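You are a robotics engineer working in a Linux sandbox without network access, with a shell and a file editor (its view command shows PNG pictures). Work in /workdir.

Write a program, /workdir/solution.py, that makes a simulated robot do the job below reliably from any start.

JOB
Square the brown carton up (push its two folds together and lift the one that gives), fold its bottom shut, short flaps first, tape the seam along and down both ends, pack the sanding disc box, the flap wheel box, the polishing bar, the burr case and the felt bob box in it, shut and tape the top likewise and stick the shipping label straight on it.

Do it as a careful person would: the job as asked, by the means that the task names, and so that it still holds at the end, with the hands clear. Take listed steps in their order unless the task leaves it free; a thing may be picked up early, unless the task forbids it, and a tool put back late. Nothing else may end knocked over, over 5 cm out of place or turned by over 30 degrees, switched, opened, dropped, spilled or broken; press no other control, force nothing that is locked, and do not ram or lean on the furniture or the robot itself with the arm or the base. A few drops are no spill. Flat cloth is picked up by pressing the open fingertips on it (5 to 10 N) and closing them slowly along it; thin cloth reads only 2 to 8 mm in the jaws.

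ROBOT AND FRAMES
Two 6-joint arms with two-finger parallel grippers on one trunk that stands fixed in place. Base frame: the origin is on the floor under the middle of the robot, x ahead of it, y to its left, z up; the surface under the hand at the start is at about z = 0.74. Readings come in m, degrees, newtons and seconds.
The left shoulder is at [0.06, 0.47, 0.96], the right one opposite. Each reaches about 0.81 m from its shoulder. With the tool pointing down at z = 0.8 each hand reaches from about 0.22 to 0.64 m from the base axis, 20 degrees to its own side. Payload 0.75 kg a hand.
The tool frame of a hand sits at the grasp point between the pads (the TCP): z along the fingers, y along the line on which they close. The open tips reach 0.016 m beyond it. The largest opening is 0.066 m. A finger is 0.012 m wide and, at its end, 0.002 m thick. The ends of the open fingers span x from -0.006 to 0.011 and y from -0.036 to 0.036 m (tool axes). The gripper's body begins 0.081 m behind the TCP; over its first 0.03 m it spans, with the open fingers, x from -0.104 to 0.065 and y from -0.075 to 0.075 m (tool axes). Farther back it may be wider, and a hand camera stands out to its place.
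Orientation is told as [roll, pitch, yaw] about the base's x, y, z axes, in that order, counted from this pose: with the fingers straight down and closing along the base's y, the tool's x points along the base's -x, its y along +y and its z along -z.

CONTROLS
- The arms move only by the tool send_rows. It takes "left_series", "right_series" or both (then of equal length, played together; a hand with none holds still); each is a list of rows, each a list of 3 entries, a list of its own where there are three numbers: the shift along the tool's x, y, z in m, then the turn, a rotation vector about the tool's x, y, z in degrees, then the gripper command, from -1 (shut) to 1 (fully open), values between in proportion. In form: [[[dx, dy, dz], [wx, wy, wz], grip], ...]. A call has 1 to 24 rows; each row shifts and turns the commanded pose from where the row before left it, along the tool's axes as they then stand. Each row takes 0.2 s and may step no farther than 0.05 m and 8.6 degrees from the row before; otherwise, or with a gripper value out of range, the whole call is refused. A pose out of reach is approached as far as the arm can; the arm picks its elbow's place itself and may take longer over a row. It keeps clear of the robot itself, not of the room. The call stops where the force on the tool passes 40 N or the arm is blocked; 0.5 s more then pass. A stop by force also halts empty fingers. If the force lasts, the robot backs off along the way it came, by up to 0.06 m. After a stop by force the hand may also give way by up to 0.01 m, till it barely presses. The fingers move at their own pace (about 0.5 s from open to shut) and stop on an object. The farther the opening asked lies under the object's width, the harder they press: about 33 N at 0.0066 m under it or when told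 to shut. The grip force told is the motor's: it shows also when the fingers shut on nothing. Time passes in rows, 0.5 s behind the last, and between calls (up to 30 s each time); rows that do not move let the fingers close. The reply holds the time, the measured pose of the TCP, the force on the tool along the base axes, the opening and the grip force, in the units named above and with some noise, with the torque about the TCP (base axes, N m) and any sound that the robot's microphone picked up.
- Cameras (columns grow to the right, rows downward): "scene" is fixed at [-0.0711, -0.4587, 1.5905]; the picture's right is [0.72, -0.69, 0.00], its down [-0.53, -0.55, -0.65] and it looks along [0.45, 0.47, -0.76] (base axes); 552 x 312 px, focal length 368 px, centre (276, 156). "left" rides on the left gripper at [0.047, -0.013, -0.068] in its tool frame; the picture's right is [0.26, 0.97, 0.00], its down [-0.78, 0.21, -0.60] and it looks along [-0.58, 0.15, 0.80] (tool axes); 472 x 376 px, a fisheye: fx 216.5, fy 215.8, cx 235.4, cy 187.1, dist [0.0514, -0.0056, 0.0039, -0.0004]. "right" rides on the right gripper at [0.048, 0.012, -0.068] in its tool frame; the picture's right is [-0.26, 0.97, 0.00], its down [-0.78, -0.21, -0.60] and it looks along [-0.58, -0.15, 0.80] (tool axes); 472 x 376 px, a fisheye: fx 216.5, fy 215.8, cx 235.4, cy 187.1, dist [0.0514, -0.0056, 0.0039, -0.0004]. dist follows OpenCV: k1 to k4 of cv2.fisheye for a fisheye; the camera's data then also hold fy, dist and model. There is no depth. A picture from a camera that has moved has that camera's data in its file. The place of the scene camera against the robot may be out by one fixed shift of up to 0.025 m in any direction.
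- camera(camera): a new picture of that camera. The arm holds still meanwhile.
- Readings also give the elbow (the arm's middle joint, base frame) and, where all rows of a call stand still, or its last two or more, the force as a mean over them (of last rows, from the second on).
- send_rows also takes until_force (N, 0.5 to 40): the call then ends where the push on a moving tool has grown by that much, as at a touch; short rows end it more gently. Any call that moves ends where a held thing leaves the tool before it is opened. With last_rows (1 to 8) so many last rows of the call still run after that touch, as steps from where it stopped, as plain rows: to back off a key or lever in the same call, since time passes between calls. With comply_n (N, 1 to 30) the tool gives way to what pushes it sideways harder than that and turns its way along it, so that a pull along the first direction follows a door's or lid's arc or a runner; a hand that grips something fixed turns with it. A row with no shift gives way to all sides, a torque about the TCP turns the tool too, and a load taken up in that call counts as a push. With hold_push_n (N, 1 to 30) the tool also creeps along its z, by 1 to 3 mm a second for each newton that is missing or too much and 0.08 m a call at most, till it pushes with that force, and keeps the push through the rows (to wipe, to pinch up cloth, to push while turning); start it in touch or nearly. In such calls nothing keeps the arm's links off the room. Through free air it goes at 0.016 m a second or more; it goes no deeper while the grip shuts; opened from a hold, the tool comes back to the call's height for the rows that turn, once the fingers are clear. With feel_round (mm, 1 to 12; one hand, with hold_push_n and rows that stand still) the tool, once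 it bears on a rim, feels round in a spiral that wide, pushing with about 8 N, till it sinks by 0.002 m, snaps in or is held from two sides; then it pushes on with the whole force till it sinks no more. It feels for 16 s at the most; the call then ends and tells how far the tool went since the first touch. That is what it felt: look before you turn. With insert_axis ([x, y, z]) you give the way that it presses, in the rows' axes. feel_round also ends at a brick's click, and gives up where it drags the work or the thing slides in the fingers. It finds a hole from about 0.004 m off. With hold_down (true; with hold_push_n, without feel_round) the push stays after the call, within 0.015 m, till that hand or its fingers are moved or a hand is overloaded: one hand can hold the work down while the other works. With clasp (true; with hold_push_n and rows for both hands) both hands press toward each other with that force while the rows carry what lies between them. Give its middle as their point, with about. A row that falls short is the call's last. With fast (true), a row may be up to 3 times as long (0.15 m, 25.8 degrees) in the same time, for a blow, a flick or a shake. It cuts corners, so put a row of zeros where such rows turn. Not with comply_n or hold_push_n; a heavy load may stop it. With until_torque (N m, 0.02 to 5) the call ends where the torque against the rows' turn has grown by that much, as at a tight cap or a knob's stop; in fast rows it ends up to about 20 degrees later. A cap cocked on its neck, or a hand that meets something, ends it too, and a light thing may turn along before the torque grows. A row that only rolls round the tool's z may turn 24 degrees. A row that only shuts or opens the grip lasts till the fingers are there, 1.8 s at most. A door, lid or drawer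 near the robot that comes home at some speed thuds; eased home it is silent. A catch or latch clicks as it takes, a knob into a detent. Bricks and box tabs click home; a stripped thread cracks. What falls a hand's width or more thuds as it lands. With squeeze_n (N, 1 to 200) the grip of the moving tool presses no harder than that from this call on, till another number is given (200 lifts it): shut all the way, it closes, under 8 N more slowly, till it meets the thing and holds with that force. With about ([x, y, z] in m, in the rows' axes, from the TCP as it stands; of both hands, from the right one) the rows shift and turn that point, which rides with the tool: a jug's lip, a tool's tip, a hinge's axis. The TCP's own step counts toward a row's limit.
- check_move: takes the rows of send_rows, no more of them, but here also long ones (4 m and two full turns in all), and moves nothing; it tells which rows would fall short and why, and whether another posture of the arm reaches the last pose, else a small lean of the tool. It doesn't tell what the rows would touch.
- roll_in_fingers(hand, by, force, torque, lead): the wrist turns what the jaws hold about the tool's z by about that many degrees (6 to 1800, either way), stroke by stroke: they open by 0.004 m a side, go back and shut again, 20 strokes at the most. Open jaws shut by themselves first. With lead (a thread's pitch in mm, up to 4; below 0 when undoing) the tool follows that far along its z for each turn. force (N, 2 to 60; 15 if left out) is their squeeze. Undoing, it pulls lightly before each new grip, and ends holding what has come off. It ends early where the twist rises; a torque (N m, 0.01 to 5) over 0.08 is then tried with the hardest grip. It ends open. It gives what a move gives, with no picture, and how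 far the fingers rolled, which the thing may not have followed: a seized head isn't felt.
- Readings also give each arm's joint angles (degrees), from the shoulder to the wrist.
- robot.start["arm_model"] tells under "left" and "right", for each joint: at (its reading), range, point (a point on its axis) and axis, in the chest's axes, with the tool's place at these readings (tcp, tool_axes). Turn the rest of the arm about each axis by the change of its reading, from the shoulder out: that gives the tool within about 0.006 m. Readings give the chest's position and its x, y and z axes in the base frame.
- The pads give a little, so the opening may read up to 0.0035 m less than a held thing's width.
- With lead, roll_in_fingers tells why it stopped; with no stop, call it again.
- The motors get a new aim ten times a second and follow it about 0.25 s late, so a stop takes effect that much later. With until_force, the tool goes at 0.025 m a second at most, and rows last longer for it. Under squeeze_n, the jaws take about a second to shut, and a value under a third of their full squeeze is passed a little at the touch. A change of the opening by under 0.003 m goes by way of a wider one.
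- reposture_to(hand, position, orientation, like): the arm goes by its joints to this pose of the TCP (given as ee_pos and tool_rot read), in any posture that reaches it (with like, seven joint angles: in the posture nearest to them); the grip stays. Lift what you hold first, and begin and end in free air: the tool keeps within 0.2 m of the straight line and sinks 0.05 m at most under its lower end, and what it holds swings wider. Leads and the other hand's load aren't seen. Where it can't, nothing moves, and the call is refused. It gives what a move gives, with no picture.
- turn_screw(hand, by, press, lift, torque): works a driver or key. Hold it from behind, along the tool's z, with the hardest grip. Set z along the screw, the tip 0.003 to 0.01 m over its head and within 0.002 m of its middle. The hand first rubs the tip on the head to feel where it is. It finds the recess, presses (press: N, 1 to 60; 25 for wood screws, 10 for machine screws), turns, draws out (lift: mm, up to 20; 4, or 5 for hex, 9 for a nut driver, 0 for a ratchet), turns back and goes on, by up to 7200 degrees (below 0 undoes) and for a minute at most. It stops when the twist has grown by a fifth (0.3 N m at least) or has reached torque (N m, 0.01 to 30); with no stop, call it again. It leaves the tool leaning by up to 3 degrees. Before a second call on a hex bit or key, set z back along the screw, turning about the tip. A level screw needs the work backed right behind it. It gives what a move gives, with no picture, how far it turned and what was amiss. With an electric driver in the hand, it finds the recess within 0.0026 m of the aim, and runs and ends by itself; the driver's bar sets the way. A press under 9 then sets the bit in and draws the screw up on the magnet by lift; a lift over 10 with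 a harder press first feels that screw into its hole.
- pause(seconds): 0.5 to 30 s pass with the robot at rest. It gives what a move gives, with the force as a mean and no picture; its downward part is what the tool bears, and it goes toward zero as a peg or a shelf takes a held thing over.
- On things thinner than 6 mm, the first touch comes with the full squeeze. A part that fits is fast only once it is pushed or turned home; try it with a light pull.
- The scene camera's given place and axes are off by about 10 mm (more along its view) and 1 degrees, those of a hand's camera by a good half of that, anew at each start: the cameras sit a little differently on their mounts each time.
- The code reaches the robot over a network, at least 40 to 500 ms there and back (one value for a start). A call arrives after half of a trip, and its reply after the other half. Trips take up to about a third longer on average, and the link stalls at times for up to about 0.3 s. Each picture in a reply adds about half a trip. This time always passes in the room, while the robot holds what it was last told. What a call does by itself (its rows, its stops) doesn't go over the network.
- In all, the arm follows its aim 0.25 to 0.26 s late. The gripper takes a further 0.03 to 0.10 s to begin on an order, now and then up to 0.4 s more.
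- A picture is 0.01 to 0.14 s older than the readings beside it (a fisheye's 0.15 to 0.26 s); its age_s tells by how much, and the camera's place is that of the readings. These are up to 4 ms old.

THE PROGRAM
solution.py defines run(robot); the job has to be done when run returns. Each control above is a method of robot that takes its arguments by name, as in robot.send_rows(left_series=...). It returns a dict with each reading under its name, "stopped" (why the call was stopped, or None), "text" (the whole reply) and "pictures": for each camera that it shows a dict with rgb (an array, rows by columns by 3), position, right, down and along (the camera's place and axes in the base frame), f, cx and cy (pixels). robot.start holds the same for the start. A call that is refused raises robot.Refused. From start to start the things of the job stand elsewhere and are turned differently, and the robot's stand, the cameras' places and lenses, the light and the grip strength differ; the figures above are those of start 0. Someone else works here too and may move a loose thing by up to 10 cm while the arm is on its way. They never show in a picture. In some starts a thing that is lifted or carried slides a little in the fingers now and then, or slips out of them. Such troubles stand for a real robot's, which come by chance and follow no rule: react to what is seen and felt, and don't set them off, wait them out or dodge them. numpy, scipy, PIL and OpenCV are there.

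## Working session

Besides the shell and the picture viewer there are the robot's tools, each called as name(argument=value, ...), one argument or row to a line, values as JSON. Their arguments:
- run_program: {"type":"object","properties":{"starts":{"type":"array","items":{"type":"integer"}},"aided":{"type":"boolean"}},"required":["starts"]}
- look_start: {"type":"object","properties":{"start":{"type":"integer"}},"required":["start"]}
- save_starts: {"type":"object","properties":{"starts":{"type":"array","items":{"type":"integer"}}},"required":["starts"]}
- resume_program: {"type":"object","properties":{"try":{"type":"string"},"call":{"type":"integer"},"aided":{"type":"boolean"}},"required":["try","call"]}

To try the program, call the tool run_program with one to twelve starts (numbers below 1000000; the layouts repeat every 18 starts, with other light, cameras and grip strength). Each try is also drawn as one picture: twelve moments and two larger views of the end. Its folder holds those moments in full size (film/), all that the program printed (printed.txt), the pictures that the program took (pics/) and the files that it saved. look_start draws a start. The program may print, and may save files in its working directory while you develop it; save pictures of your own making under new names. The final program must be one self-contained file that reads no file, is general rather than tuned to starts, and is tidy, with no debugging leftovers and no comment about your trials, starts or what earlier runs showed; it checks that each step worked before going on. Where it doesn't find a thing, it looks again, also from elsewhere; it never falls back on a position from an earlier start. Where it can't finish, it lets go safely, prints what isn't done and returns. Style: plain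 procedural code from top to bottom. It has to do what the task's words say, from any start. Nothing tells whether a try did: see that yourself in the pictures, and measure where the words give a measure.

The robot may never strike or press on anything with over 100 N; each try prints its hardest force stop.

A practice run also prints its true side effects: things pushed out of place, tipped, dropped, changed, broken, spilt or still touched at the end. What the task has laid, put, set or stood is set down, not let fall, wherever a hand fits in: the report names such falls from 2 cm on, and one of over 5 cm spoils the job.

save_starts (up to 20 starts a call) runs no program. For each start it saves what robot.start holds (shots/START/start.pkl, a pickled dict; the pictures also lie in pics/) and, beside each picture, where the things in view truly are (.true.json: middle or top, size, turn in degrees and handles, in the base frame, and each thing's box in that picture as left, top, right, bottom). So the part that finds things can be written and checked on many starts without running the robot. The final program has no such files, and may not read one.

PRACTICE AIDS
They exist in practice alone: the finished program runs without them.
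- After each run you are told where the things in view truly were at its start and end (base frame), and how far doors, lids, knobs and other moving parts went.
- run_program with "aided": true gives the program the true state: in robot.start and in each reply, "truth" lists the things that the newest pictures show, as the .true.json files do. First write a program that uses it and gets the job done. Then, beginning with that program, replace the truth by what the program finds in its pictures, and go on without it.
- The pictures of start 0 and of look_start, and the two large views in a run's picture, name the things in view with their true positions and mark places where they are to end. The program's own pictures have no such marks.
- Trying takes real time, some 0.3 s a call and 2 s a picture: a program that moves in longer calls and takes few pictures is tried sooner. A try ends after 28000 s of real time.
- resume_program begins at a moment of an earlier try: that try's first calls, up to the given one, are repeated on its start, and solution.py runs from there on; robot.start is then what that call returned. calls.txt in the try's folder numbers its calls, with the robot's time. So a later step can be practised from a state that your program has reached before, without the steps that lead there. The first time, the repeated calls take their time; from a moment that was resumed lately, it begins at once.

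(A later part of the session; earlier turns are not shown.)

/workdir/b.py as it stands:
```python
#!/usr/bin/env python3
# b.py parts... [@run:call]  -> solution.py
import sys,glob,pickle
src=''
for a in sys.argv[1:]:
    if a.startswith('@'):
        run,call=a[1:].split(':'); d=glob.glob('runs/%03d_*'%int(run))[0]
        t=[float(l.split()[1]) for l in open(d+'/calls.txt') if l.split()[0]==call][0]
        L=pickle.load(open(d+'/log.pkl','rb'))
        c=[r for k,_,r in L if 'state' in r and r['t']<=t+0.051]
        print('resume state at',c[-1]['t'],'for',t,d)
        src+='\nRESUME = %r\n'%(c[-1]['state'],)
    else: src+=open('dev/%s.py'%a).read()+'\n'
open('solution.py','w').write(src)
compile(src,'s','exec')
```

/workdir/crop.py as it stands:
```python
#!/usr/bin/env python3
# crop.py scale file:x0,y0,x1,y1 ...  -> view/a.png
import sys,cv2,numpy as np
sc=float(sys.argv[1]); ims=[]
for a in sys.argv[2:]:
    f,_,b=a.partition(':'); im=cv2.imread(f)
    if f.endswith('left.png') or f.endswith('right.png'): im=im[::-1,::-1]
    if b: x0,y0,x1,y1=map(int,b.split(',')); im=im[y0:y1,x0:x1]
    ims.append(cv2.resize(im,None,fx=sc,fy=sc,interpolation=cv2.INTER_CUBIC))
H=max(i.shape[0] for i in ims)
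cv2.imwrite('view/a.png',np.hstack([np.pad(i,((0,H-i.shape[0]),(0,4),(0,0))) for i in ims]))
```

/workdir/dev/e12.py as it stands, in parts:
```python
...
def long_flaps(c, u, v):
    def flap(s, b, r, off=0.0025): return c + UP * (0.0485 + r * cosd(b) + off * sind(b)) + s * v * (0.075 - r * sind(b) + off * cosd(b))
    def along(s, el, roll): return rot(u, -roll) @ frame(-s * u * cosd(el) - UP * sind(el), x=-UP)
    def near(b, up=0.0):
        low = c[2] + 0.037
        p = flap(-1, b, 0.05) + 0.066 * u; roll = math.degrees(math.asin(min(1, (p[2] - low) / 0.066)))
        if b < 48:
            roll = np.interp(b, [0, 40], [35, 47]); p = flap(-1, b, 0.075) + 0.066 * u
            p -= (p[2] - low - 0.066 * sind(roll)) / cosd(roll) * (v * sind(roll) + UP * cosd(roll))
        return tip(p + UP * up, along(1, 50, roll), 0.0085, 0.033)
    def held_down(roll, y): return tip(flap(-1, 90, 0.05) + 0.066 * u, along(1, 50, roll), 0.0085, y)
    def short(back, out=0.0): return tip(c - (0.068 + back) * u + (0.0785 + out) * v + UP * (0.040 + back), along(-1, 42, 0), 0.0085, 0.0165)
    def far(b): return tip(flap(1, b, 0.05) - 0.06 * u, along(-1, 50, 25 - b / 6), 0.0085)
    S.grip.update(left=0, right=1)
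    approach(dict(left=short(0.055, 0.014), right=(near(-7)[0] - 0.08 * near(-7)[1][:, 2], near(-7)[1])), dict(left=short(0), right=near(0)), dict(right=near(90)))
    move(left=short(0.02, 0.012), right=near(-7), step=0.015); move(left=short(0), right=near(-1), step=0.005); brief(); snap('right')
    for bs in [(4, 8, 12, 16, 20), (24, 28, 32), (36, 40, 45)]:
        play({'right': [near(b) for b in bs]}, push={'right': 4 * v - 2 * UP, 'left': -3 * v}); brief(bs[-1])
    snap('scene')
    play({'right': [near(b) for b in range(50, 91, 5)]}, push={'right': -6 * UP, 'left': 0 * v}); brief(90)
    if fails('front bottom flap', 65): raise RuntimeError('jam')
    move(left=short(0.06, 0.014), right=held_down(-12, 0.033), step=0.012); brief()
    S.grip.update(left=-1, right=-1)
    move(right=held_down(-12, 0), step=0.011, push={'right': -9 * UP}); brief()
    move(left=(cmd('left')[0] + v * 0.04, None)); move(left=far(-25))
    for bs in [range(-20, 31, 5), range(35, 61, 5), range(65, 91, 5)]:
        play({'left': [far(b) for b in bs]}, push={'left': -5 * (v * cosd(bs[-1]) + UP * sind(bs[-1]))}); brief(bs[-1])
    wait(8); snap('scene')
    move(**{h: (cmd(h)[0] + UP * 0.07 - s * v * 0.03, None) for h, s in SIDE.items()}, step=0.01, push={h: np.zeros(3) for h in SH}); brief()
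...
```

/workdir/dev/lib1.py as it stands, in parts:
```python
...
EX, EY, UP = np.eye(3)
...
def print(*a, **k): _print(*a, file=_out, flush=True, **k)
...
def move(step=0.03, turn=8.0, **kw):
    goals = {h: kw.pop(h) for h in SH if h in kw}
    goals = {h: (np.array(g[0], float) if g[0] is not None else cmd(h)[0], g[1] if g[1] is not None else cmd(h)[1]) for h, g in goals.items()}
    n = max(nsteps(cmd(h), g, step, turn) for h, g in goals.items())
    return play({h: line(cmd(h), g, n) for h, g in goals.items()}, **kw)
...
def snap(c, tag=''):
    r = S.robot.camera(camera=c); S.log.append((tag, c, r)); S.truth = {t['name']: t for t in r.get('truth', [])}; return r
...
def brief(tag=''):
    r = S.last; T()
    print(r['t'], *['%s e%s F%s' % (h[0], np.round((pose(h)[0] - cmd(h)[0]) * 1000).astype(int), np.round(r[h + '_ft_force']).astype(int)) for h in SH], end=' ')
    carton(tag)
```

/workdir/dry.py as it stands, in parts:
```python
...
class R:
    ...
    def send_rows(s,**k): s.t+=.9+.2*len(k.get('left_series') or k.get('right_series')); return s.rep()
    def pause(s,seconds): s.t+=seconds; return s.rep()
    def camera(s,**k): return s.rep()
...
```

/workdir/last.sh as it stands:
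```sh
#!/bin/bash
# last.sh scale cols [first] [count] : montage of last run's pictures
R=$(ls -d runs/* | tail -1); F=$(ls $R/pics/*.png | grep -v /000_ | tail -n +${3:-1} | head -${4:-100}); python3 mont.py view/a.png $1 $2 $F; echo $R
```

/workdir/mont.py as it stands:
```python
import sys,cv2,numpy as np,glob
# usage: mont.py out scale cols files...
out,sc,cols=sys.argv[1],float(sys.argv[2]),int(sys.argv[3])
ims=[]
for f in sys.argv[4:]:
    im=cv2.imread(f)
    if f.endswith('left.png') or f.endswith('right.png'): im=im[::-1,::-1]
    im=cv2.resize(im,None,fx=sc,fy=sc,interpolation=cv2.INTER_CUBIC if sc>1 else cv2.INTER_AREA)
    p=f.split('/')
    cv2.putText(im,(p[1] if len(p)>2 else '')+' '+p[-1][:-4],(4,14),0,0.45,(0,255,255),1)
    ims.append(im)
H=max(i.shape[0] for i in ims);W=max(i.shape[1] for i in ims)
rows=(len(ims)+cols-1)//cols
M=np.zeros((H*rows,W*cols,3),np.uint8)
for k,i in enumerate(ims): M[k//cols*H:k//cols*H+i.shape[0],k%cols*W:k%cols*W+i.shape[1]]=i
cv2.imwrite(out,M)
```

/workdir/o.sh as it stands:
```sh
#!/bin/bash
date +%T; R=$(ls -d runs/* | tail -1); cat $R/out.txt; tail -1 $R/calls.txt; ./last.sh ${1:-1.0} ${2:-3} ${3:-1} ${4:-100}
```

```bash
cd /workdir && cat > solution.py <<'E'
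def run(robot):
    for k in range(6):
        robot.send_rows(left_series=[[[0,0,-0.001*(-1)**k],[0,0,0],1]]*24)
    robot.pause(seconds=25)
    for c in ('left','right','scene','left','right'): robot.camera(camera=c)
E
```

```text
(no output)
```

run_program(
  starts=[1,6,13,0,2,3],
  aided=true,
)

```text
start 1: the program ran to its end; ended at 59 s after 12 calls; force stops 0; side effects: none; picture: runs/028_start1/film.png
truly, at the start (base frame, m): sanding disc box middle [0.361, 0.27, 0.759], turned -67.0 degrees; brown carton inside top [0.453, 0.1, 0.818], turned -90.0 degrees; flap wheel box middle [0.415, 0.456, 0.758], turned -9.0 degrees; polishing bar middle [0.519, 0.421, 0.753], turned -100.0 degrees; burr case middle [0.491, -0.42, 0.751], turned -97.0 degrees; felt bob box middle [0.598, -0.393, 0.757], turned -30.0 degrees; shipping label middle [0.623, 0.345, 0.815], turned -90.0 degrees; brown carton back bottom flap middle [0.409, -0.05, 0.751], turned to 0.0 degrees (shut 90.0, open 0.0); brown carton back wall middle [0.495, -0.05, 0.751], turned to 178.0 degrees (shut 90.0, open 0.0); brown carton left bottom flap middle [0.413, 0.135, 0.748], turned to 0.0 degrees (shut 90.0, open 0.0); brown carton front bottom flap middle [0.409, 0.1, 0.742], turned to 0.0 degrees (shut 90.0, open 0.0); brown carton left wall middle [0.495, 0.135, 0.748], turned to 2.0 degrees (shut 90.0, open 0.0); brown carton back top flap middle [0.581, -0.05, 0.751], turned to 0.0 degrees (shut 90.0, open 0.0); brown carton left top flap middle [0.577, 0.135, 0.748], turned to 0.0 degrees (shut 90.0, open 0.0); brown carton front top flap middle [0.581, 0.1, 0.742], turned to 0.0 degrees (shut 90.0, open 0.0); red tape gun middle [0.513, -0.265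, 0.769], turned 0.0 degrees
truly, at the end (base frame, m): sanding disc box middle [0.361, 0.27, 0.759], turned -67.0 degrees; brown carton inside top [0.453, 0.1, 0.818], turned -90.0 degrees; flap wheel box middle [0.415, 0.456, 0.758], turned -9.0 degrees; polishing bar middle [0.519, 0.421, 0.753], turned -100.0 degrees; burr case middle [0.491, -0.42, 0.751], turned -97.0 degrees; felt bob box middle [0.598, -0.393, 0.757], turned -30.0 degrees; shipping label middle [0.623, 0.345, 0.815], turned -90.0 degrees; brown carton back bottom flap middle [0.409, -0.05, 0.751], turned to 0.0 degrees (shut 90.0, open 0.0); brown carton back wall middle [0.495, -0.05, 0.751], turned to 178.0 degrees (shut 90.0, open 0.0); brown carton left bottom flap middle [0.413, 0.135, 0.748], turned to 0.0 degrees (shut 90.0, open 0.0); brown carton front bottom flap middle [0.409, 0.1, 0.742], turned to 0.0 degrees (shut 90.0, open 0.0); brown carton left wall middle [0.495, 0.135, 0.748], turned to 2.0 degrees (shut 90.0, open 0.0); brown carton back top flap middle [0.581, -0.05, 0.751], turned to 0.0 degrees (shut 90.0, open 0.0); brown carton left top flap middle [0.577, 0.135, 0.748], turned to 0.0 degrees (shut 90.0, open 0.0); brown carton front top flap middle [0.581, 0.1, 0.742], turned to 0.0 degrees (shut 90.0, open 0.0); red tape gun middle [0.513, -0.265, 0.769], turned 0.0 degrees
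truly, parts that move: brown carton back bottom flap turns from 90 (shut) to 0 (open) degrees: 0 at the start, 0 to 0 on the way, 0 at the end; brown carton back wall turns from 90 (shut) to 0 (open) degrees: 178 at the start, 178 to 178 on the way, 178 at the end; brown carton left bottom flap turns from 90 (shut) to 0 (open) degrees: 0 at the start, 0 to 0 on the way, 0 at the end; brown carton front bottom flap turns from 90 (shut) to 0 (open) degrees: 0 at the start, 0 to 0 on the way, 0 at the end; brown carton left wall turns from 90 (shut) to 0 (open) degrees: 2 at the start, 2 to 2 on the way, 2 at the end; brown carton back top flap turns from 90 (shut) to 0 (open) degrees: 0 at the start, 0 to 0 on the way, 0 at the end; brown carton left top flap turns from 90 (shut) to 0 (open) degrees: 0 at the start, 0 to 0 on the way, 0 at the end; brown carton front top flap turns from 90 (shut) to 0 (open) degrees: 0 at the start, 0 to 0 on the way, 0 at the end

start 6: the program ran to its end; ended at 60 s after 12 calls; force stops 0; side effects: none; picture: runs/028_start6/film.png
truly, at the start (base frame, m): brown carton middle [0.356, 0.14, 0.742], turned -101.0 degrees; sanding disc box middle [0.372, 0.536, 0.759], turned 117.0 degrees; brown carton inside top [0.315, 0.148, 0.818], turned -101.0 degrees; flap wheel box middle [0.264, 0.333, 0.758], turned 93.0 degrees; polishing bar middle [0.363, 0.385, 0.753], turned -43.0 degrees; burr case middle [0.304, -0.396, 0.751], turned -89.0 degrees; felt bob box middle [0.442, -0.333, 0.757], turned 76.0 degrees; shipping label middle [0.579, 0.294, 0.815], turned -91.0 degrees; brown carton back wall middle [0.328, -0.008, 0.751], turned to 178.0 degrees (shut 90.0, open 0.0); brown carton back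 bottom flap middle [0.244, 0.009, 0.751], turned to 0.0 degrees (shut 90.0, open 0.0); brown carton back top flap middle [0.413, -0.024, 0.751], turned to 0.0 degrees (shut 90.0, open 0.0); brown carton left wall middle [0.363, 0.174, 0.748], turned to 2.0 degrees (shut 90.0, open 0.0); brown carton left bottom flap middle [0.282, 0.19, 0.748], turned to 0.0 degrees (shut 90.0, open 0.0); brown carton front bottom flap middle [0.272, 0.156, 0.742], turned to 0.0 degrees (shut 90.0, open 0.0); label feeder middle [0.617, 0.294, 0.777], turned -91.0 degrees; brown carton left top flap middle [0.444, 0.159, 0.748], turned to 0.0 degrees (shut 90.0, open 0.0)
truly, at the end (base frame, m): brown carton middle [0.356, 0.14, 0.742], turned -101.0 degrees; sanding disc box middle [0.372, 0.536, 0.759], turned 117.0 degrees; brown carton inside top [0.315, 0.148, 0.818], turned -101.0 degrees; flap wheel box middle [0.264, 0.333, 0.758], turned 93.0 degrees; polishing bar middle [0.363, 0.385, 0.753], turned -43.0 degrees; burr case middle [0.304, -0.396, 0.751], turned -89.0 degrees; felt bob box middle [0.442, -0.333, 0.757], turned 76.0 degrees; shipping label middle [0.579, 0.294, 0.815], turned -91.0 degrees; brown carton back wall middle [0.328, -0.008, 0.751], turned to 178.0 degrees (shut 90.0, open 0.0); brown carton back bottom flap middle [0.244, 0.009, 0.751], turned to 0.0 degrees (shut 90.0, open 0.0); brown carton back top flap middle [0.413, -0.024, 0.751], turned to 0.0 degrees (shut 90.0, open 0.0); brown carton left wall middle [0.363, 0.174, 0.748], turned to 2.0 degrees (shut 90.0, open 0.0); brown carton front bottom flap middle [0.272, 0.156, 0.742], turned to 0.0 degrees (shut 90.0, open 0.0); brown carton left bottom flap middle [0.282, 0.19, 0.748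], turned to 0.0 degrees (shut 90.0, open 0.0); label feeder middle [0.617, 0.294, 0.777], turned -91.0 degrees; brown carton left top flap middle [0.444, 0.159, 0.748], turned to 0.0 degrees (shut 90.0, open 0.0)
truly, parts that move: brown carton back wall turns from 90 (shut) to 0 (open) degrees: 178 at the start, 178 to 178 on the way, 178 at the end; brown carton back bottom flap turns from 90 (shut) to 0 (open) degrees: 0 at the start, 0 to 0 on the way, 0 at the end; brown carton back top flap turns from 90 (shut) to 0 (open) degrees: 0 at the start, 0 to 0 on the way, 0 at the end; brown carton left wall turns from 90 (shut) to 0 (open) degrees: 2 at the start, 2 to 2 on the way, 2 at the end; brown carton left bottom flap turns from 90 (shut) to 0 (open) degrees: 0 at the start, 0 to 0 on the way, 0 at the end; brown carton front bottom flap turns from 90 (shut) to 0 (open) degrees: 0 at the start, 0 to 0 on the way, 0 at the end; brown carton left top flap turns from 90 (shut) to 0 (open) degrees: 0 at the start, 0 to 0 on the way, 0 at the end; brown carton front top flap turns from 90 (shut) to 0 (open) degrees: 0 at the start, 0 to 0 on the way, 0 at the end

start 13: the program ran to its end; ended at 62 s after 12 calls; force stops 0; side effects: none; picture: runs/028_start13/film.png
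truly, at the start (base frame, m): brown carton middle [0.345, 0.15, 0.742], turned -90.0 degrees; sanding disc box middle [0.244, 0.519, 0.759], turned 133.0 degrees; brown carton inside top [0.303, 0.15, 0.818], turned -90.0 degrees; flap wheel box middle [0.354, 0.532, 0.758], turned -36.0 degrees; polishing bar middle [0.556, 0.234, 0.753], turned 130.0 degrees; burr case middle [0.271, -0.387, 0.751], turned 114.0 degrees; felt bob box middle [0.384, -0.366, 0.757], turned -19.0 degrees; shipping label middle [0.473, 0.395, 0.815], turned -90.0 degrees; brown carton back wall middle [0.345, 0.0, 0.751], turned to 178.0 degrees (shut 90.0, open 0.0); brown carton back top flap middle [0.431, 0.0, 0.751], turned to 0.0 degrees (shut 90.0, open 0.0); brown carton back bottom flap middle [0.259, 0.0, 0.751], turned to 0.0 degrees (shut 90.0, open 0.0); brown carton front top flap middle [0.431, 0.15, 0.742], turned to 0.0 degrees (shut 90.0, open 0.0); brown carton left wall middle [0.345, 0.185, 0.748], turned to 2.0 degrees (shut 90.0, open 0.0); brown carton front bottom flap middle [0.259, 0.15, 0.742], turned to 0.0 degrees (shut 90.0, open 0.0); brown carton left top flap middle [0.428, 0.185, 0.748], turned to 0.0 degrees (shut 90.0, open 0.0); red tape gun middle [0.363, -0.215, 0.769], turned 0.0 degrees
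truly, at the end (base frame, m): brown carton middle [0.345, 0.15, 0.742], turned -90.0 degrees; sanding disc box middle [0.244, 0.519, 0.759], turned 133.0 degrees; brown carton inside top [0.303, 0.15, 0.818], turned -90.0 degrees; flap wheel box middle [0.354, 0.532, 0.758], turned -36.0 degrees; polishing bar middle [0.556, 0.234, 0.753], turned 130.0 degrees; burr case middle [0.271, -0.387, 0.751], turned 114.0 degrees; felt bob box middle [0.384, -0.366, 0.757], turned -19.0 degrees; shipping label middle [0.473, 0.395, 0.815], turned -90.0 degrees; brown carton back wall middle [0.345, 0.0, 0.751], turned to 178.0 degrees (shut 90.0, open 0.0); brown carton back top flap middle [0.431, 0.0, 0.751], turned to 0.0 degrees (shut 90.0, open 0.0); brown carton back bottom flap middle [0.259, 0.0, 0.751], turned to 0.0 degrees (shut 90.0, open 0.0); brown carton front top flap middle [0.431, 0.15, 0.742], turned to 0.0 degrees (shut 90.0, open 0.0); brown carton left wall middle [0.345, 0.185, 0.748], turned to 2.0 degrees (shut 90.0, open 0.0); brown carton front bottom flap middle [0.259, 0.15, 0.742], turned to 0.0 degrees (shut 90.0, open 0.0); brown carton left top flap middle [0.428, 0.185, 0.748], turned to 0.0 degrees (shut 90.0, open 0.0); red tape gun middle [0.363, -0.215, 0.769], turned 0.0 degrees
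truly, parts that move: brown carton back wall turns from 90 (shut) to 0 (open) degrees: 178 at the start, 178 to 178 on the way, 178 at the end; brown carton back top flap turns from 90 (shut) to 0 (open) degrees: 0 at the start, 0 to 0 on the way, 0 at the end; brown carton back bottom flap turns from 90 (shut) to 0 (open) degrees: 0 at the start, 0 to 0 on the way, 0 at the end; brown carton front top flap turns from 90 (shut) to 0 (open) degrees: 0 at the start, 0 to 0 on the way, 0 at the end; brown carton left wall turns from 90 (shut) to 0 (open) degrees: 2 at the start, 2 to 2 on the way, 2 at the end; brown carton front bottom flap turns from 90 (shut) to 0 (open) degrees: 0 at the start, 0 to 0 on the way, 0 at the end; brown carton left top flap turns from 90 (shut) to 0 (open) degrees: 0 at the start, 0 to 0 on the way, 0 at the end

start 0: the program ran to its end; ended at 60 s after 12 calls; force stops 0; side effects: none; picture: runs/028_start0/film.png
truly, at the start (base frame, m): brown carton middle [0.416, 0.069, 0.742], turned -78.0 degrees; sanding disc box middle [0.366, 0.286, 0.759], turned 85.0 degrees; brown carton inside top [0.375, 0.06, 0.818], turned -78.0 degrees; flap wheel box middle [0.613, 0.482, 0.758], turned -36.0 degrees; polishing bar middle [0.442, 0.352, 0.753], turned -75.0 degrees; burr case middle [0.424, -0.353, 0.751], turned 5.0 degrees; felt bob box middle [0.446, -0.469, 0.757], turned 173.0 degrees; shipping label middle [0.572, 0.32, 0.815], turned -108.0 degrees; brown carton back bottom flap middle [0.363, -0.095, 0.751], turned to 0.0 degrees (shut 90.0, open 0.0); brown carton back wall middle [0.448, -0.077, 0.751], turned to 178.0 degrees (shut 90.0, open 0.0); brown carton front bottom flap middle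 [0.332, 0.051, 0.742], turned to 0.0 degrees (shut 90.0, open 0.0); brown carton left bottom flap middle [0.328, 0.086, 0.748], turned to 0.0 degrees (shut 90.0, open 0.0); brown carton back top flap middle [0.532, -0.06, 0.751], turned to 0.0 degrees (shut 90.0, open 0.0); brown carton left wall middle [0.409, 0.104, 0.748], turned to 2.0 degrees (shut 90.0, open 0.0); brown carton left top flap middle [0.49, 0.121, 0.748], turned to 0.0 degrees (shut 90.0, open 0.0); red tape gun middle [0.59, -0.223, 0.769], turned 0.0 degrees
truly, at the end (base frame, m): brown carton middle [0.416, 0.069, 0.742], turned -78.0 degrees; sanding disc box middle [0.366, 0.286, 0.759], turned 85.0 degrees; brown carton inside top [0.375, 0.06, 0.818], turned -78.0 degrees; flap wheel box middle [0.613, 0.482, 0.758], turned -36.0 degrees; polishing bar middle [0.442, 0.352, 0.753], turned -75.0 degrees; burr case middle [0.424, -0.353, 0.751], turned 5.0 degrees; felt bob box middle [0.446, -0.469, 0.757], turned 173.0 degrees; shipping label middle [0.572, 0.32, 0.815], turned -108.0 degrees; brown carton back bottom flap middle [0.363, -0.095, 0.751], turned to 0.0 degrees (shut 90.0, open 0.0); brown carton back wall middle [0.448, -0.077, 0.751], turned to 178.0 degrees (shut 90.0, open 0.0); brown carton front bottom flap middle [0.332, 0.051, 0.742], turned to 0.0 degrees (shut 90.0, open 0.0); brown carton left bottom flap middle [0.328, 0.086, 0.748], turned to 0.0 degrees (shut 90.0, open 0.0); brown carton back top flap middle [0.532, -0.06, 0.751], turned to 0.0 degrees (shut 90.0, open 0.0); brown carton left wall middle [0.409, 0.104, 0.748], turned to 2.0 degrees (shut 90.0, open 0.0); brown carton left top flap middle [0.49, 0.121, 0.748], turned to 0.0 degrees (shut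 90.0, open 0.0); red tape gun middle [0.59, -0.223, 0.769], turned 0.0 degrees
truly, parts that move: brown carton back bottom flap turns from 90 (shut) to 0 (open) degrees: 0 at the start, 0 to 0 on the way, 0 at the end; brown carton back wall turns from 90 (shut) to 0 (open) degrees: 178 at the start, 178 to 178 on the way, 178 at the end; brown carton front bottom flap turns from 90 (shut) to 0 (open) degrees: 0 at the start, 0 to 0 on the way, 0 at the end; brown carton left bottom flap turns from 90 (shut) to 0 (open) degrees: 0 at the start, 0 to 0 on the way, 0 at the end; brown carton back top flap turns from 90 (shut) to 0 (open) degrees: 0 at the start, 0 to 0 on the way, 0 at the end; brown carton left wall turns from 90 (shut) to 0 (open) degrees: 2 at the start, 2 to 2 on the way, 2 at the end; brown carton left top flap turns from 90 (shut) to 0 (open) degrees: 0 at the start, 0 to 0 on the way, 0 at the end

start 2: the program ran to its end; ended at 61 s after 12 calls; force stops 0; side effects: none; picture: runs/028_start2/film.png
truly, at the start (base frame, m): sanding disc box middle [0.699, 0.207, 0.759], turned -122.0 degrees; brown carton inside top [0.453, 0.1, 0.818], turned -90.0 degrees; flap wheel box middle [0.505, 0.411, 0.758], turned -146.0 degrees; polishing bar middle [0.509, 0.304, 0.753], turned -40.0 degrees; burr case middle [0.384, -0.454, 0.751], turned 40.0 degrees; felt bob box middle [0.563, -0.44, 0.757], turned -24.0 degrees; shipping label middle [0.623, 0.345, 0.815], turned -90.0 degrees; brown carton back bottom flap middle [0.409, -0.05, 0.751], turned to 0.0 degrees (shut 90.0, open 0.0); brown carton left bottom flap middle [0.413, 0.135, 0.748], turned to 0.0 degrees (shut 90.0, open 0.0); brown carton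 left wall middle [0.495, 0.135, 0.748], turned to 2.0 degrees (shut 90.0, open 0.0); brown carton front bottom flap middle [0.409, 0.1, 0.742], turned to 0.0 degrees (shut 90.0, open 0.0); brown carton back wall middle [0.495, -0.05, 0.751], turned to 178.0 degrees (shut 90.0, open 0.0); brown carton left top flap middle [0.577, 0.135, 0.748], turned to 0.0 degrees (shut 90.0, open 0.0); label feeder middle [0.661, 0.345, 0.777], turned -90.0 degrees; brown carton front top flap middle [0.581, 0.1, 0.742], turned to 0.0 degrees (shut 90.0, open 0.0); brown carton back top flap middle [0.581, -0.05, 0.751], turned to 0.0 degrees (shut 90.0, open 0.0)
truly, at the end (base frame, m): sanding disc box middle [0.699, 0.207, 0.759], turned -122.0 degrees; brown carton inside top [0.453, 0.1, 0.818], turned -90.0 degrees; flap wheel box middle [0.505, 0.411, 0.758], turned -146.0 degrees; polishing bar middle [0.509, 0.304, 0.753], turned -40.0 degrees; burr case middle [0.384, -0.454, 0.751], turned 40.0 degrees; felt bob box middle [0.563, -0.44, 0.757], turned -24.0 degrees; shipping label middle [0.623, 0.345, 0.815], turned -90.0 degrees; brown carton back bottom flap middle [0.409, -0.05, 0.751], turned to 0.0 degrees (shut 90.0, open 0.0); brown carton left bottom flap middle [0.413, 0.135, 0.748], turned to 0.0 degrees (shut 90.0, open 0.0); brown carton left wall middle [0.495, 0.135, 0.748], turned to 2.0 degrees (shut 90.0, open 0.0); brown carton front bottom flap middle [0.409, 0.1, 0.742], turned to 0.0 degrees (shut 90.0, open 0.0); brown carton back wall middle [0.495, -0.05, 0.751], turned to 178.0 degrees (shut 90.0, open 0.0); brown carton left top flap middle [0.577, 0.135, 0.748], turned to 0.0 degrees (shut 90.0, open 0.0); label feeder middle [0.661,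 0.345, 0.777], turned -90.0 degrees; brown carton front top flap middle [0.581, 0.1, 0.742], turned to 0.0 degrees (shut 90.0, open 0.0); brown carton back top flap middle [0.581, -0.05, 0.751], turned to 0.0 degrees (shut 90.0, open 0.0)
truly, parts that move: brown carton back bottom flap turns from 90 (shut) to 0 (open) degrees: 0 at the start, 0 to 0 on the way, 0 at the end; brown carton left bottom flap turns from 90 (shut) to 0 (open) degrees: 0 at the start, 0 to 0 on the way, 0 at the end; brown carton left wall turns from 90 (shut) to 0 (open) degrees: 2 at the start, 2 to 2 on the way, 2 at the end; brown carton front bottom flap turns from 90 (shut) to 0 (open) degrees: 0 at the start, 0 to 0 on the way, 0 at the end; brown carton back wall turns from 90 (shut) to 0 (open) degrees: 178 at the start, 178 to 178 on the way, 178 at the end; brown carton left top flap turns from 90 (shut) to 0 (open) degrees: 0 at the start, 0 to 0 on the way, 0 at the end; brown carton front top flap turns from 90 (shut) to 0 (open) degrees: 0 at the start, 0 to 0 on the way, 0 at the end; brown carton back top flap turns from 90 (shut) to 0 (open) degrees: 0 at the start, 0 to 0 on the way, 0 at the end

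start 3: the program ran to its end; ended at 61 s after 12 calls; force stops 0; side effects: none; picture: runs/028_start3/film.png
truly, at the start (base frame, m): brown carton middle [0.316, 0.054, 0.742], turned -73.0 degrees; sanding disc box middle [0.608, 0.221, 0.759], turned 14.0 degrees; brown carton inside top [0.276, 0.042, 0.818], turned -73.0 degrees; flap wheel box middle [0.385, 0.429, 0.758], turned 79.0 degrees; polishing bar middle [0.412, 0.289, 0.753], turned -106.0 degrees; burr case middle [0.431, -0.4, 0.751], turned -46.0 degrees; felt bob box middle [0.302, -0.423, 0.757], turned 90.0 degrees; shipping label middle [0.552, 0.386, 0.815], turned -120.0 degrees; brown carton back wall middle [0.36, -0.089, 0.751], turned to 178.0 degrees (shut 90.0, open 0.0); brown carton back bottom flap middle [0.278, -0.114, 0.751], turned to 0.0 degrees (shut 90.0, open 0.0); brown carton back top flap middle [0.443, -0.064, 0.751], turned to 0.0 degrees (shut 90.0, open 0.0); brown carton front bottom flap middle [0.234, 0.029, 0.742], turned to 0.0 degrees (shut 90.0, open 0.0); brown carton left wall middle [0.306, 0.088, 0.748], turned to 2.0 degrees (shut 90.0, open 0.0); brown carton front top flap middle [0.399, 0.08, 0.742], turned to 0.0 degrees (shut 90.0, open 0.0); red tape gun middle [0.476, -0.228, 0.769], turned 11.0 degrees; brown carton left bottom flap middle [0.227, 0.064, 0.748], turned to 0.0 degrees (shut 90.0, open 0.0)
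truly, at the end (base frame, m): brown carton middle [0.316, 0.054, 0.742], turned -73.0 degrees; sanding disc box middle [0.608, 0.221, 0.759], turned 14.0 degrees; brown carton inside top [0.276, 0.042, 0.818], turned -73.0 degrees; flap wheel box middle [0.385, 0.429, 0.758], turned 79.0 degrees; polishing bar middle [0.412, 0.289, 0.753], turned -106.0 degrees; burr case middle [0.431, -0.4, 0.751], turned -46.0 degrees; felt bob box middle [0.302, -0.423, 0.757], turned 90.0 degrees; shipping label middle [0.552, 0.386, 0.815], turned -120.0 degrees; brown carton back wall middle [0.36, -0.089, 0.751], turned to 178.0 degrees (shut 90.0, open 0.0); brown carton back bottom flap middle [0.278, -0.114, 0.751], turned to 0.0 degrees (shut 90.0, open 0.0); brown carton back top flap middle [0.443, -0.064, 0.751], turned to 0.0 degrees (shut 90.0, open 0.0); brown carton front bottom flap middle [0.234, 0.029, 0.742], turned to 0.0 degrees (shut 90.0, open 0.0); brown carton left wall middle [0.306, 0.088, 0.748], turned to 2.0 degrees (shut 90.0, open 0.0); brown carton front top flap middle [0.399, 0.08, 0.742], turned to 0.0 degrees (shut 90.0, open 0.0); red tape gun middle [0.476, -0.228, 0.769], turned 11.0 degrees; brown carton left bottom flap middle [0.227, 0.064, 0.748], turned to 0.0 degrees (shut 90.0, open 0.0)
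truly, parts that move: brown carton back wall turns from 90 (shut) to 0 (open) degrees: 178 at the start, 178 to 178 on the way, 178 at the end; brown carton back bottom flap turns from 90 (shut) to 0 (open) degrees: 0 at the start, 0 to 0 on the way, 0 at the end; brown carton back top flap turns from 90 (shut) to 0 (open) degrees: 0 at the start, 0 to 0 on the way, 0 at the end; brown carton front bottom flap turns from 90 (shut) to 0 (open) degrees: 0 at the start, 0 to 0 on the way, 0 at the end; brown carton left wall turns from 90 (shut) to 0 (open) degrees: 2 at the start, 2 to 2 on the way, 2 at the end; brown carton front top flap turns from 90 (shut) to 0 (open) degrees: 0 at the start, 0 to 0 on the way, 0 at the end; brown carton left bottom flap turns from 90 (shut) to 0 (open) degrees: 0 at the start, 0 to 0 on the way, 0 at the end
```

```bash
cd /workdir; ls -ld --time-style=full-iso runs/* | tail -7
```

```text
drwxr-xr-x 4 agent agent 4096 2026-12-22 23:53:32.241920932 +0000 runs/027_start13
drwxr-xr-x 4 agent agent 4096 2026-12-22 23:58:52.833906534 +0000 runs/028_start0
drwxr-xr-x 4 agent agent 4096 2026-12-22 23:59:15.073905536 +0000 runs/028_start1
drwxr-xr-x 4 agent agent 4096 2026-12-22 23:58:56.765906358 +0000 runs/028_start13
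drwxr-xr-x 4 agent agent 4096 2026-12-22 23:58:53.021906526 +0000 runs/028_start2
drwxr-xr-x 4 agent agent 4096 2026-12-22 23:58:54.981906438 +0000 runs/028_start3
drwxr-xr-x 4 agent agent 4096 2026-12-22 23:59:13.685905598 +0000 runs/028_start6
```

```bash
cd /workdir
python3 - <<'E'
s=open('dev/e12.py').read()
s=s.replace("c - (0.068 + back) * u + (0.0785 + out) * v + UP * (0.040 + back), along(-1, 42, 0)","c - (0.072 + 0.7 * back) * u + (0.0785 + out) * v + UP * (0.037 + back), along(-1, 58, 0)")
s=s.replace("move(left=short(0), right=near(-1), step=0.005); brief(); snap('right')","move(left=short(0), right=near(-1), step=0.005); move(left=short(-0.001), push={'left': -14 * UP}); brief(); snap('right')")
s=s.replace("push={'right': 4 * v - 2 * UP, 'left': -3 * v}","push={'right': 5 * v - 2 * UP - 2 * u, 'left': -3 * v - 14 * UP}")
s=s.replace("push={'right': -6 * UP, 'left': 0 * v}); brief(90)","push={'right': -8 * UP, 'left': -10 * UP}); brief(90)")
s=s.replace("right=held_down(-12, 0.033), step=0.012)","right=held_down(-12, 0.033), step=0.012, push={'left': 0 * v})")
open('dev/e13.py','w').write(s)
E
./b.py lib1 lib2 e13 @17:79 && ./dry.py 17:79 | tail -8
```

```text
resume state at 182.5 for 183.8 runs/017_start13
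pick right [ 56.   6. 103.  20.  35. -50.] [ 46.   5. 122.  29.  15. -77.] [  33.    5.   61.   29.    8. -138.] [ 50.  48. 122.  57.  77. -77.]
travel 2 31 0
[ 0.345 -0.008  0.864] -28.0 89.5
pick left [-85.   7. 115.  43.  45. -78.] [-75.   9.  94.  37.  53. -58.] [-75.   9.  94.  37.  53. -58.] [-75.   9.  94.  37.  53. -58.]
pick right [  29.   51.   43.   39.   90. -131.] [  43.   11.  115.   -3.   55. -135.] [  43.   11.  115.   -3.   38. -135.] [  43.   25.  119.   -3.   55. -135.]
travel 2 41 0
pick left [-82.   6. 110.  46.  47. -75.] [-37.  -4. 139. -66.  37. 113.] [-37.  -4. 139. -66.  37. 113.] [-37.  -4. 139. -66.  37. 113.]
 time 133.3
```

resume_program(
  try="017_start13",
  call=79,
  aided=true,
)

```text
start 13: the program ran to its end; ended at 252 s after 36 calls; force stops 0; side effects: none; picture: runs/029_start13/film.png
truly, at the start (base frame, m): brown carton middle [0.345, 0.15, 0.742], turned -90.0 degrees; sanding disc box middle [0.244, 0.519, 0.759], turned 133.0 degrees; brown carton inside top [0.303, 0.15, 0.818], turned -90.0 degrees; flap wheel box middle [0.354, 0.532, 0.758], turned -36.0 degrees; polishing bar middle [0.556, 0.234, 0.753], turned 130.0 degrees; burr case middle [0.271, -0.387, 0.751], turned 114.0 degrees; felt bob box middle [0.384, -0.366, 0.757], turned -19.0 degrees; shipping label middle [0.473, 0.395, 0.815], turned -90.0 degrees; brown carton back wall middle [0.345, 0.0, 0.751], turned to 178.0 degrees (shut 90.0, open 0.0); brown carton back top flap middle [0.431, 0.0, 0.751], turned to 0.0 degrees (shut 90.0, open 0.0); brown carton back bottom flap middle [0.259, 0.0, 0.751], turned to 0.0 degrees (shut 90.0, open 0.0); brown carton front top flap middle [0.431, 0.15, 0.742], turned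 to 0.0 degrees (shut 90.0, open 0.0); brown carton left wall middle [0.345, 0.185, 0.748], turned to 2.0 degrees (shut 90.0, open 0.0); brown carton front bottom flap middle [0.259, 0.15, 0.742], turned to 0.0 degrees (shut 90.0, open 0.0); brown carton left top flap middle [0.428, 0.185, 0.748], turned to 0.0 degrees (shut 90.0, open 0.0); red tape gun middle [0.363, -0.215, 0.769], turned 0.0 degrees
truly, at the end (base frame, m): brown carton middle [0.305, -0.087, 0.864], turned -28.0 degrees; sanding disc box middle [0.244, 0.519, 0.759], turned 133.0 degrees; brown carton inside top [0.341, -0.019, 0.906], turned -28.0 degrees; flap wheel box middle [0.354, 0.532, 0.758], turned -36.0 degrees; polishing bar middle [0.556, 0.234, 0.753], turned 130.0 degrees; burr case middle [0.271, -0.387, 0.751], turned 114.0 degrees; felt bob box middle [0.384, -0.366, 0.757], turned -19.0 degrees; shipping label middle [0.473, 0.395, 0.815], turned -90.0 degrees; brown carton right wall middle [0.443, -0.073, 0.864], turned to 87.4 degrees (shut 90.0, open 0.0); brown carton right bottom flap middle [0.41, -0.054, 0.911], turned to 85.0 degrees (shut 90.0, open 0.0); brown carton left wall middle [0.245, 0.031, 0.864], turned to 87.4 degrees (shut 90.0, open 0.0); brown carton left bottom flap middle [0.278, 0.012, 0.909], turned to 88.7 degrees (shut 90.0, open 0.0); brown carton right top flap middle [0.443, -0.074, 0.781], turned to -1.0 degrees (shut 90.0, open 0.0); brown carton left top flap middle [0.246, 0.031, 0.781], turned to 1.4 degrees (shut 90.0, open 0.0); brown carton front bottom flap middle [0.319, -0.061, 0.936], turned to 51.0 degrees (shut 90.0, open 0.0); brown carton back bottom flap middle [0.383, 0.047, 0.95], turned to -2.5 degrees (shut 90.0, open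 0.0)
truly, parts that move: brown carton back wall turns from 90 (shut) to 0 (open) degrees: 178 at the start, 87.5 to 178 on the way, 92.6 at the end; brown carton back top flap turns from 90 (shut) to 0 (open) degrees: 0 at the start, -0.6 to 4 on the way, 4 at the end; brown carton back bottom flap turns from 90 (shut) to 0 (open) degrees: 0 at the start, -15.3 to 0 on the way, -2.5 at the end; brown carton front top flap turns from 90 (shut) to 0 (open) degrees: 0 at the start, 0 to 13.2 on the way, 13.2 at the end; brown carton left wall turns from 90 (shut) to 0 (open) degrees: 2 at the start, 2 to 92.4 on the way, 87.4 at the end; brown carton front bottom flap turns from 90 (shut) to 0 (open) degrees: 0 at the start, -0.6 to 90.4 on the way, 51 at the end; brown carton left top flap turns from 90 (shut) to 0 (open) degrees: 0 at the start, 0 to 1.4 on the way, 1.4 at the end; brown carton left bottom flap turns from 90 (shut) to 0 (open) degrees: 81.3 at the start, 81.3 to 140.1 on the way, 88.7 at the end
```

```bash
cd /workdir && ./o.sh 0.8 4 2 16 | cut -c1-190
```

```text
00:01:44
[0.3633 0.0302 0.864 ] -91.17256527973089 89.5
199.4 l e[ -4   4 -23] F[ 4 -3 18] r e[ 0  1 -1] F[-4 -3  2]  lbf=140 lw=88 rbf=101 rw=88 [([0.281, 0.03, 0.864], -90.0, 90)]
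201.7 l e[ -2   4 -23] F[ 6 -6 16] r e[0 2 0] F[-10  -5   4] 20 fbf=14 lbf=140 lw=87 rbf=100 rw=87 [([0.285, 0.028, 0.864], -89.0, 90)]
203.1 l e[  0   5 -23] F[ 8 -5 14] r e[-3  4  0] F[-12  -4   5] 32 fbf=22 lbf=140 lw=87 rbf=101 rw=87 [([0.289, 0.026, 0.865], -87.0, 90)]
204.5 l e[  4   8 -23] F[10 -3 12] r e[-7  7  3] F[-16  -5   7] 45 btf=4 fbf=28 lbf=140 lw=87 rbf=101 rw=87 [([0.296, 0.024, 0.866], -85.0, 91)]
207.5 l e[  4   8 -23] F[ 2  1 18] r e[-6  1  0] F[ 3  6 11] 90 bbf=-2 fbf=81 lbf=140 lw=87 rbf=100 rw=87 [([0.297, 0.023, 0.864], -85.0, 90)]
209.8 l e[  1   0 -10] F[-1  0 -3] r e[-7  0 -3] F[ 3  6 10]  fbf=90 lbf=92 lw=92 rbf=92 rw=92 [([0.294, 0.022, 0.864], -84.0, 90)]
211.2 l e[  1   0 -10] F[-1  0 -2] r e[-1 -5 -3] F[ 5  2 11]  fbf=90 ftf=8 lbf=90 lw=92 rbf=90 rw=92 [([0.3, 0.016, 0.863], -82.0, 89)]
217.0 l e[17 18 -9] F[12  9  6] r e[-11  -3  -4] F[-4 -4 11] 30 bbf=-11 fbf=90 ftf=11 lbf=90 lw=87 rbf=90 rw=87 [([0.281, 0.003, 0.863], -86.0, 90)]
219.0 l e[14 12  7] F[11  8 15] r e[-12  -3  -4] F[-1 -1  6] 60 bbf=-7 fbf=90 ftf=12 lbf=90 lw=87 rbf=90 rw=87 [([0.266, -0.011, 0.862], -83.0, 90)]
221.0 l e[18  8 26] F[ 8 10 28] r e[-11  -4  -5] F[-2  0  6] 90 bbf=-5 fbf=90 ftf=13 lbf=90 lw=87 rbf=90 rw=87 [([0.263, -0.013, 0.862], -83.0, 90)]
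232.6 l e[ 2  1 -9] F[-6  3 -3] r e[-1  0 -1] F[ 0  2 -3]  bbf=-5 fbf=53 lbf=89 lw=88 rbf=85 rw=88 [([0.258, 0.003, 0.905], -91.0, 94)]
[ 0.3346 -0.0014  0.9005] -91.13845627468487 87.5
249.8 l e[ 0  2 -8] F[ 0  1 -3] r e[ 0  1 -3] F[-8 -5 -1] slid bbf=-2 fbf=51 lbf=89 lw=87 rbf=85 rw=87 [([0.305, -0.087, 0.864], -28.0, 90)]
Traceback (most recent call last):
  File "solution.py", line 137, in run
    try: main()
         ~~~~^^
  File "solution.py", line 317, in main
    c, u, v = boxnow(*C)
              ~~~~~~^^^^
  File "solution.py", line 278, in boxnow
    look(); c, u, a, th = tbox()
                          ~~~~^^
  File "solution.py", line 151, in tbox
    t = T(); w = t['brown carton back wall']; a = unit(w['axis']); d = V(*w['pivot']) - w['centre']; d = unit(d - a * (a @ d))
                 ~^^^^^^^^^^^^^^^^^^^^^^^^^^
KeyError: 'brown carton back wall'

115 251.5 s pause
runs/029_start13
```

```bash
cd /workdir && ls runs/029_start13/pics/*.png runs/029_start13/film; sed -n 86,104p runs/029_start13/calls.txt | tr '\n' ';'; python3 - <<'E'
import pickle
L=pickle.load(open('/workdir/runs/029_start13/log.pkl','rb'))
for k,_,r in L:
    if 205<r['t']<235 and 'left_grip_width' in r: print(r['t'],r['left_grip_width'],r['right_grip_width'],r['left_ee_pos'])
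E
python3 mont.py view/a.png 1.0 3 $(ls runs/029_start13/film/*.png | sed -n 3,8p)
```

```text
runs/029_start13/pics/107_left.png
runs/029_start13/pics/108_scene.png
runs/029_start13/pics/117_right.png
runs/029_start13/pics/121_scene.png
runs/029_start13/pics/133_scene.png
runs/029_start13/pics/135_scene.png
runs/029_start13/pics/146_scene.png

runs/029_start13/film:
00_183s.png
01_184s.png
02_194s.png
03_205s.png
04_217s.png
05_230s.png
06_230s.png
07_230s.png
08_233s.png
09_246s.png
10_250s.png
11_252s.png
86 198.4 s send_rows;87 199.4 s send_rows;88 199.7 s camera;89 201.7 s send_rows;90 203.1 s send_rows;91 204.5 s send_rows;92 204.8 s camera;93 207.5 s send_rows;94 209.8 s send_rows;95 211.2 s send_rows;96 212.3 s send_rows;97 213.9 s send_rows;98 217.0 s send_rows;99 219.0 s send_rows;100 221.0 s send_rows;101 229.8 s pause;102 230.0 s camera;103 232.6 s send_rows;104 232.9 s camera;Traceback (most recent call last):
  File "<stdin>", line 4, in <module>
KeyError: 't'
```

View /workdir/view/a.png

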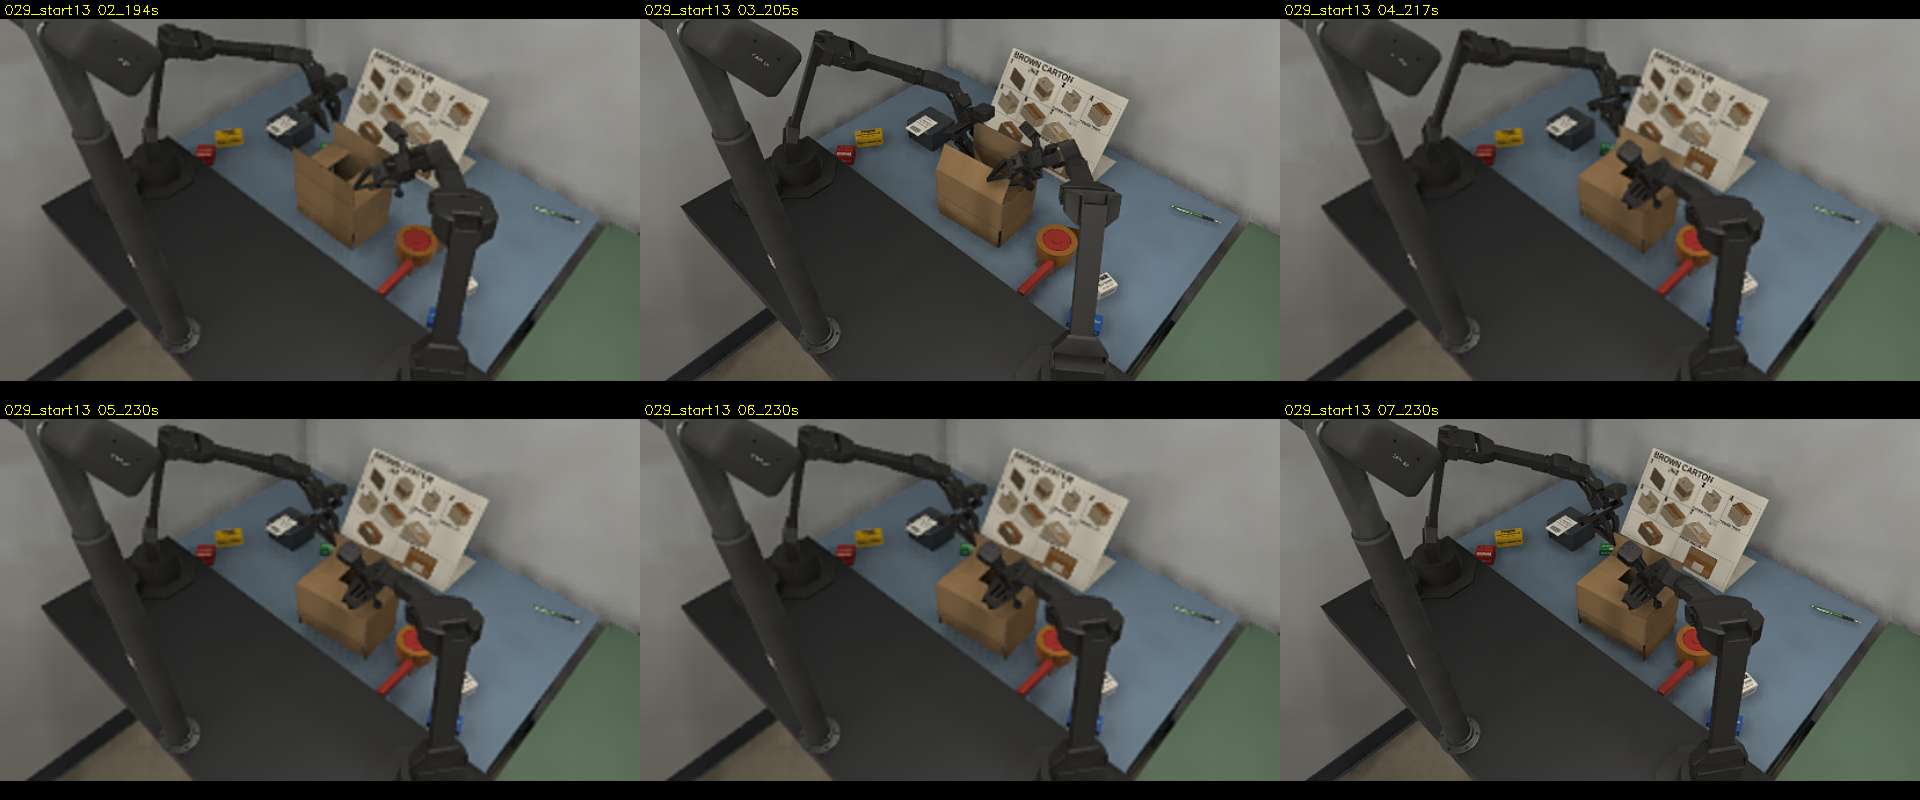

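```bash
cd /workdir && python3 - <<'E'
import pickle
L=pickle.load(open('/workdir/runs/029_start13/log.pkl','rb'))
for k,_,r in L:
    if 205<r.get('t',0)<235 and 'left_grip_width' in r: print(r['t'],r['left_grip_width'],r['right_grip_width'],r['left_ee_pos'])
E
./crop.py 3 runs/029_start13/film/03_205s.png:250,60,450,260 runs/029_start13/film/02_194s.png:250,60,450,260 runs/029_start13/pics/117_right.png:136,60,336,260
```

```text
207.5 0.0337 0.066 [0.4282, 0.1119, 0.8903]
209.8 0.0326 0.0657 [0.4405, 0.1466, 0.9635]
211.2 0.0326 0.0 [0.441, 0.1468, 0.9649]
212.3 0.0027 0.0 [0.4684, 0.1369, 0.9629]
213.9 0.0059 0.0 [0.4879, 0.1117, 0.9574]
217.0 0.0045 0.0 [0.4377, 0.1135, 0.9579]
219.0 0.0039 0.0 [0.4142, 0.1071, 0.9573]
221.0 0.0036 0.0 [0.4085, 0.1039, 0.9525]
232.6 0.0026 0.0 [0.4233, 0.0954, 0.9873]
```

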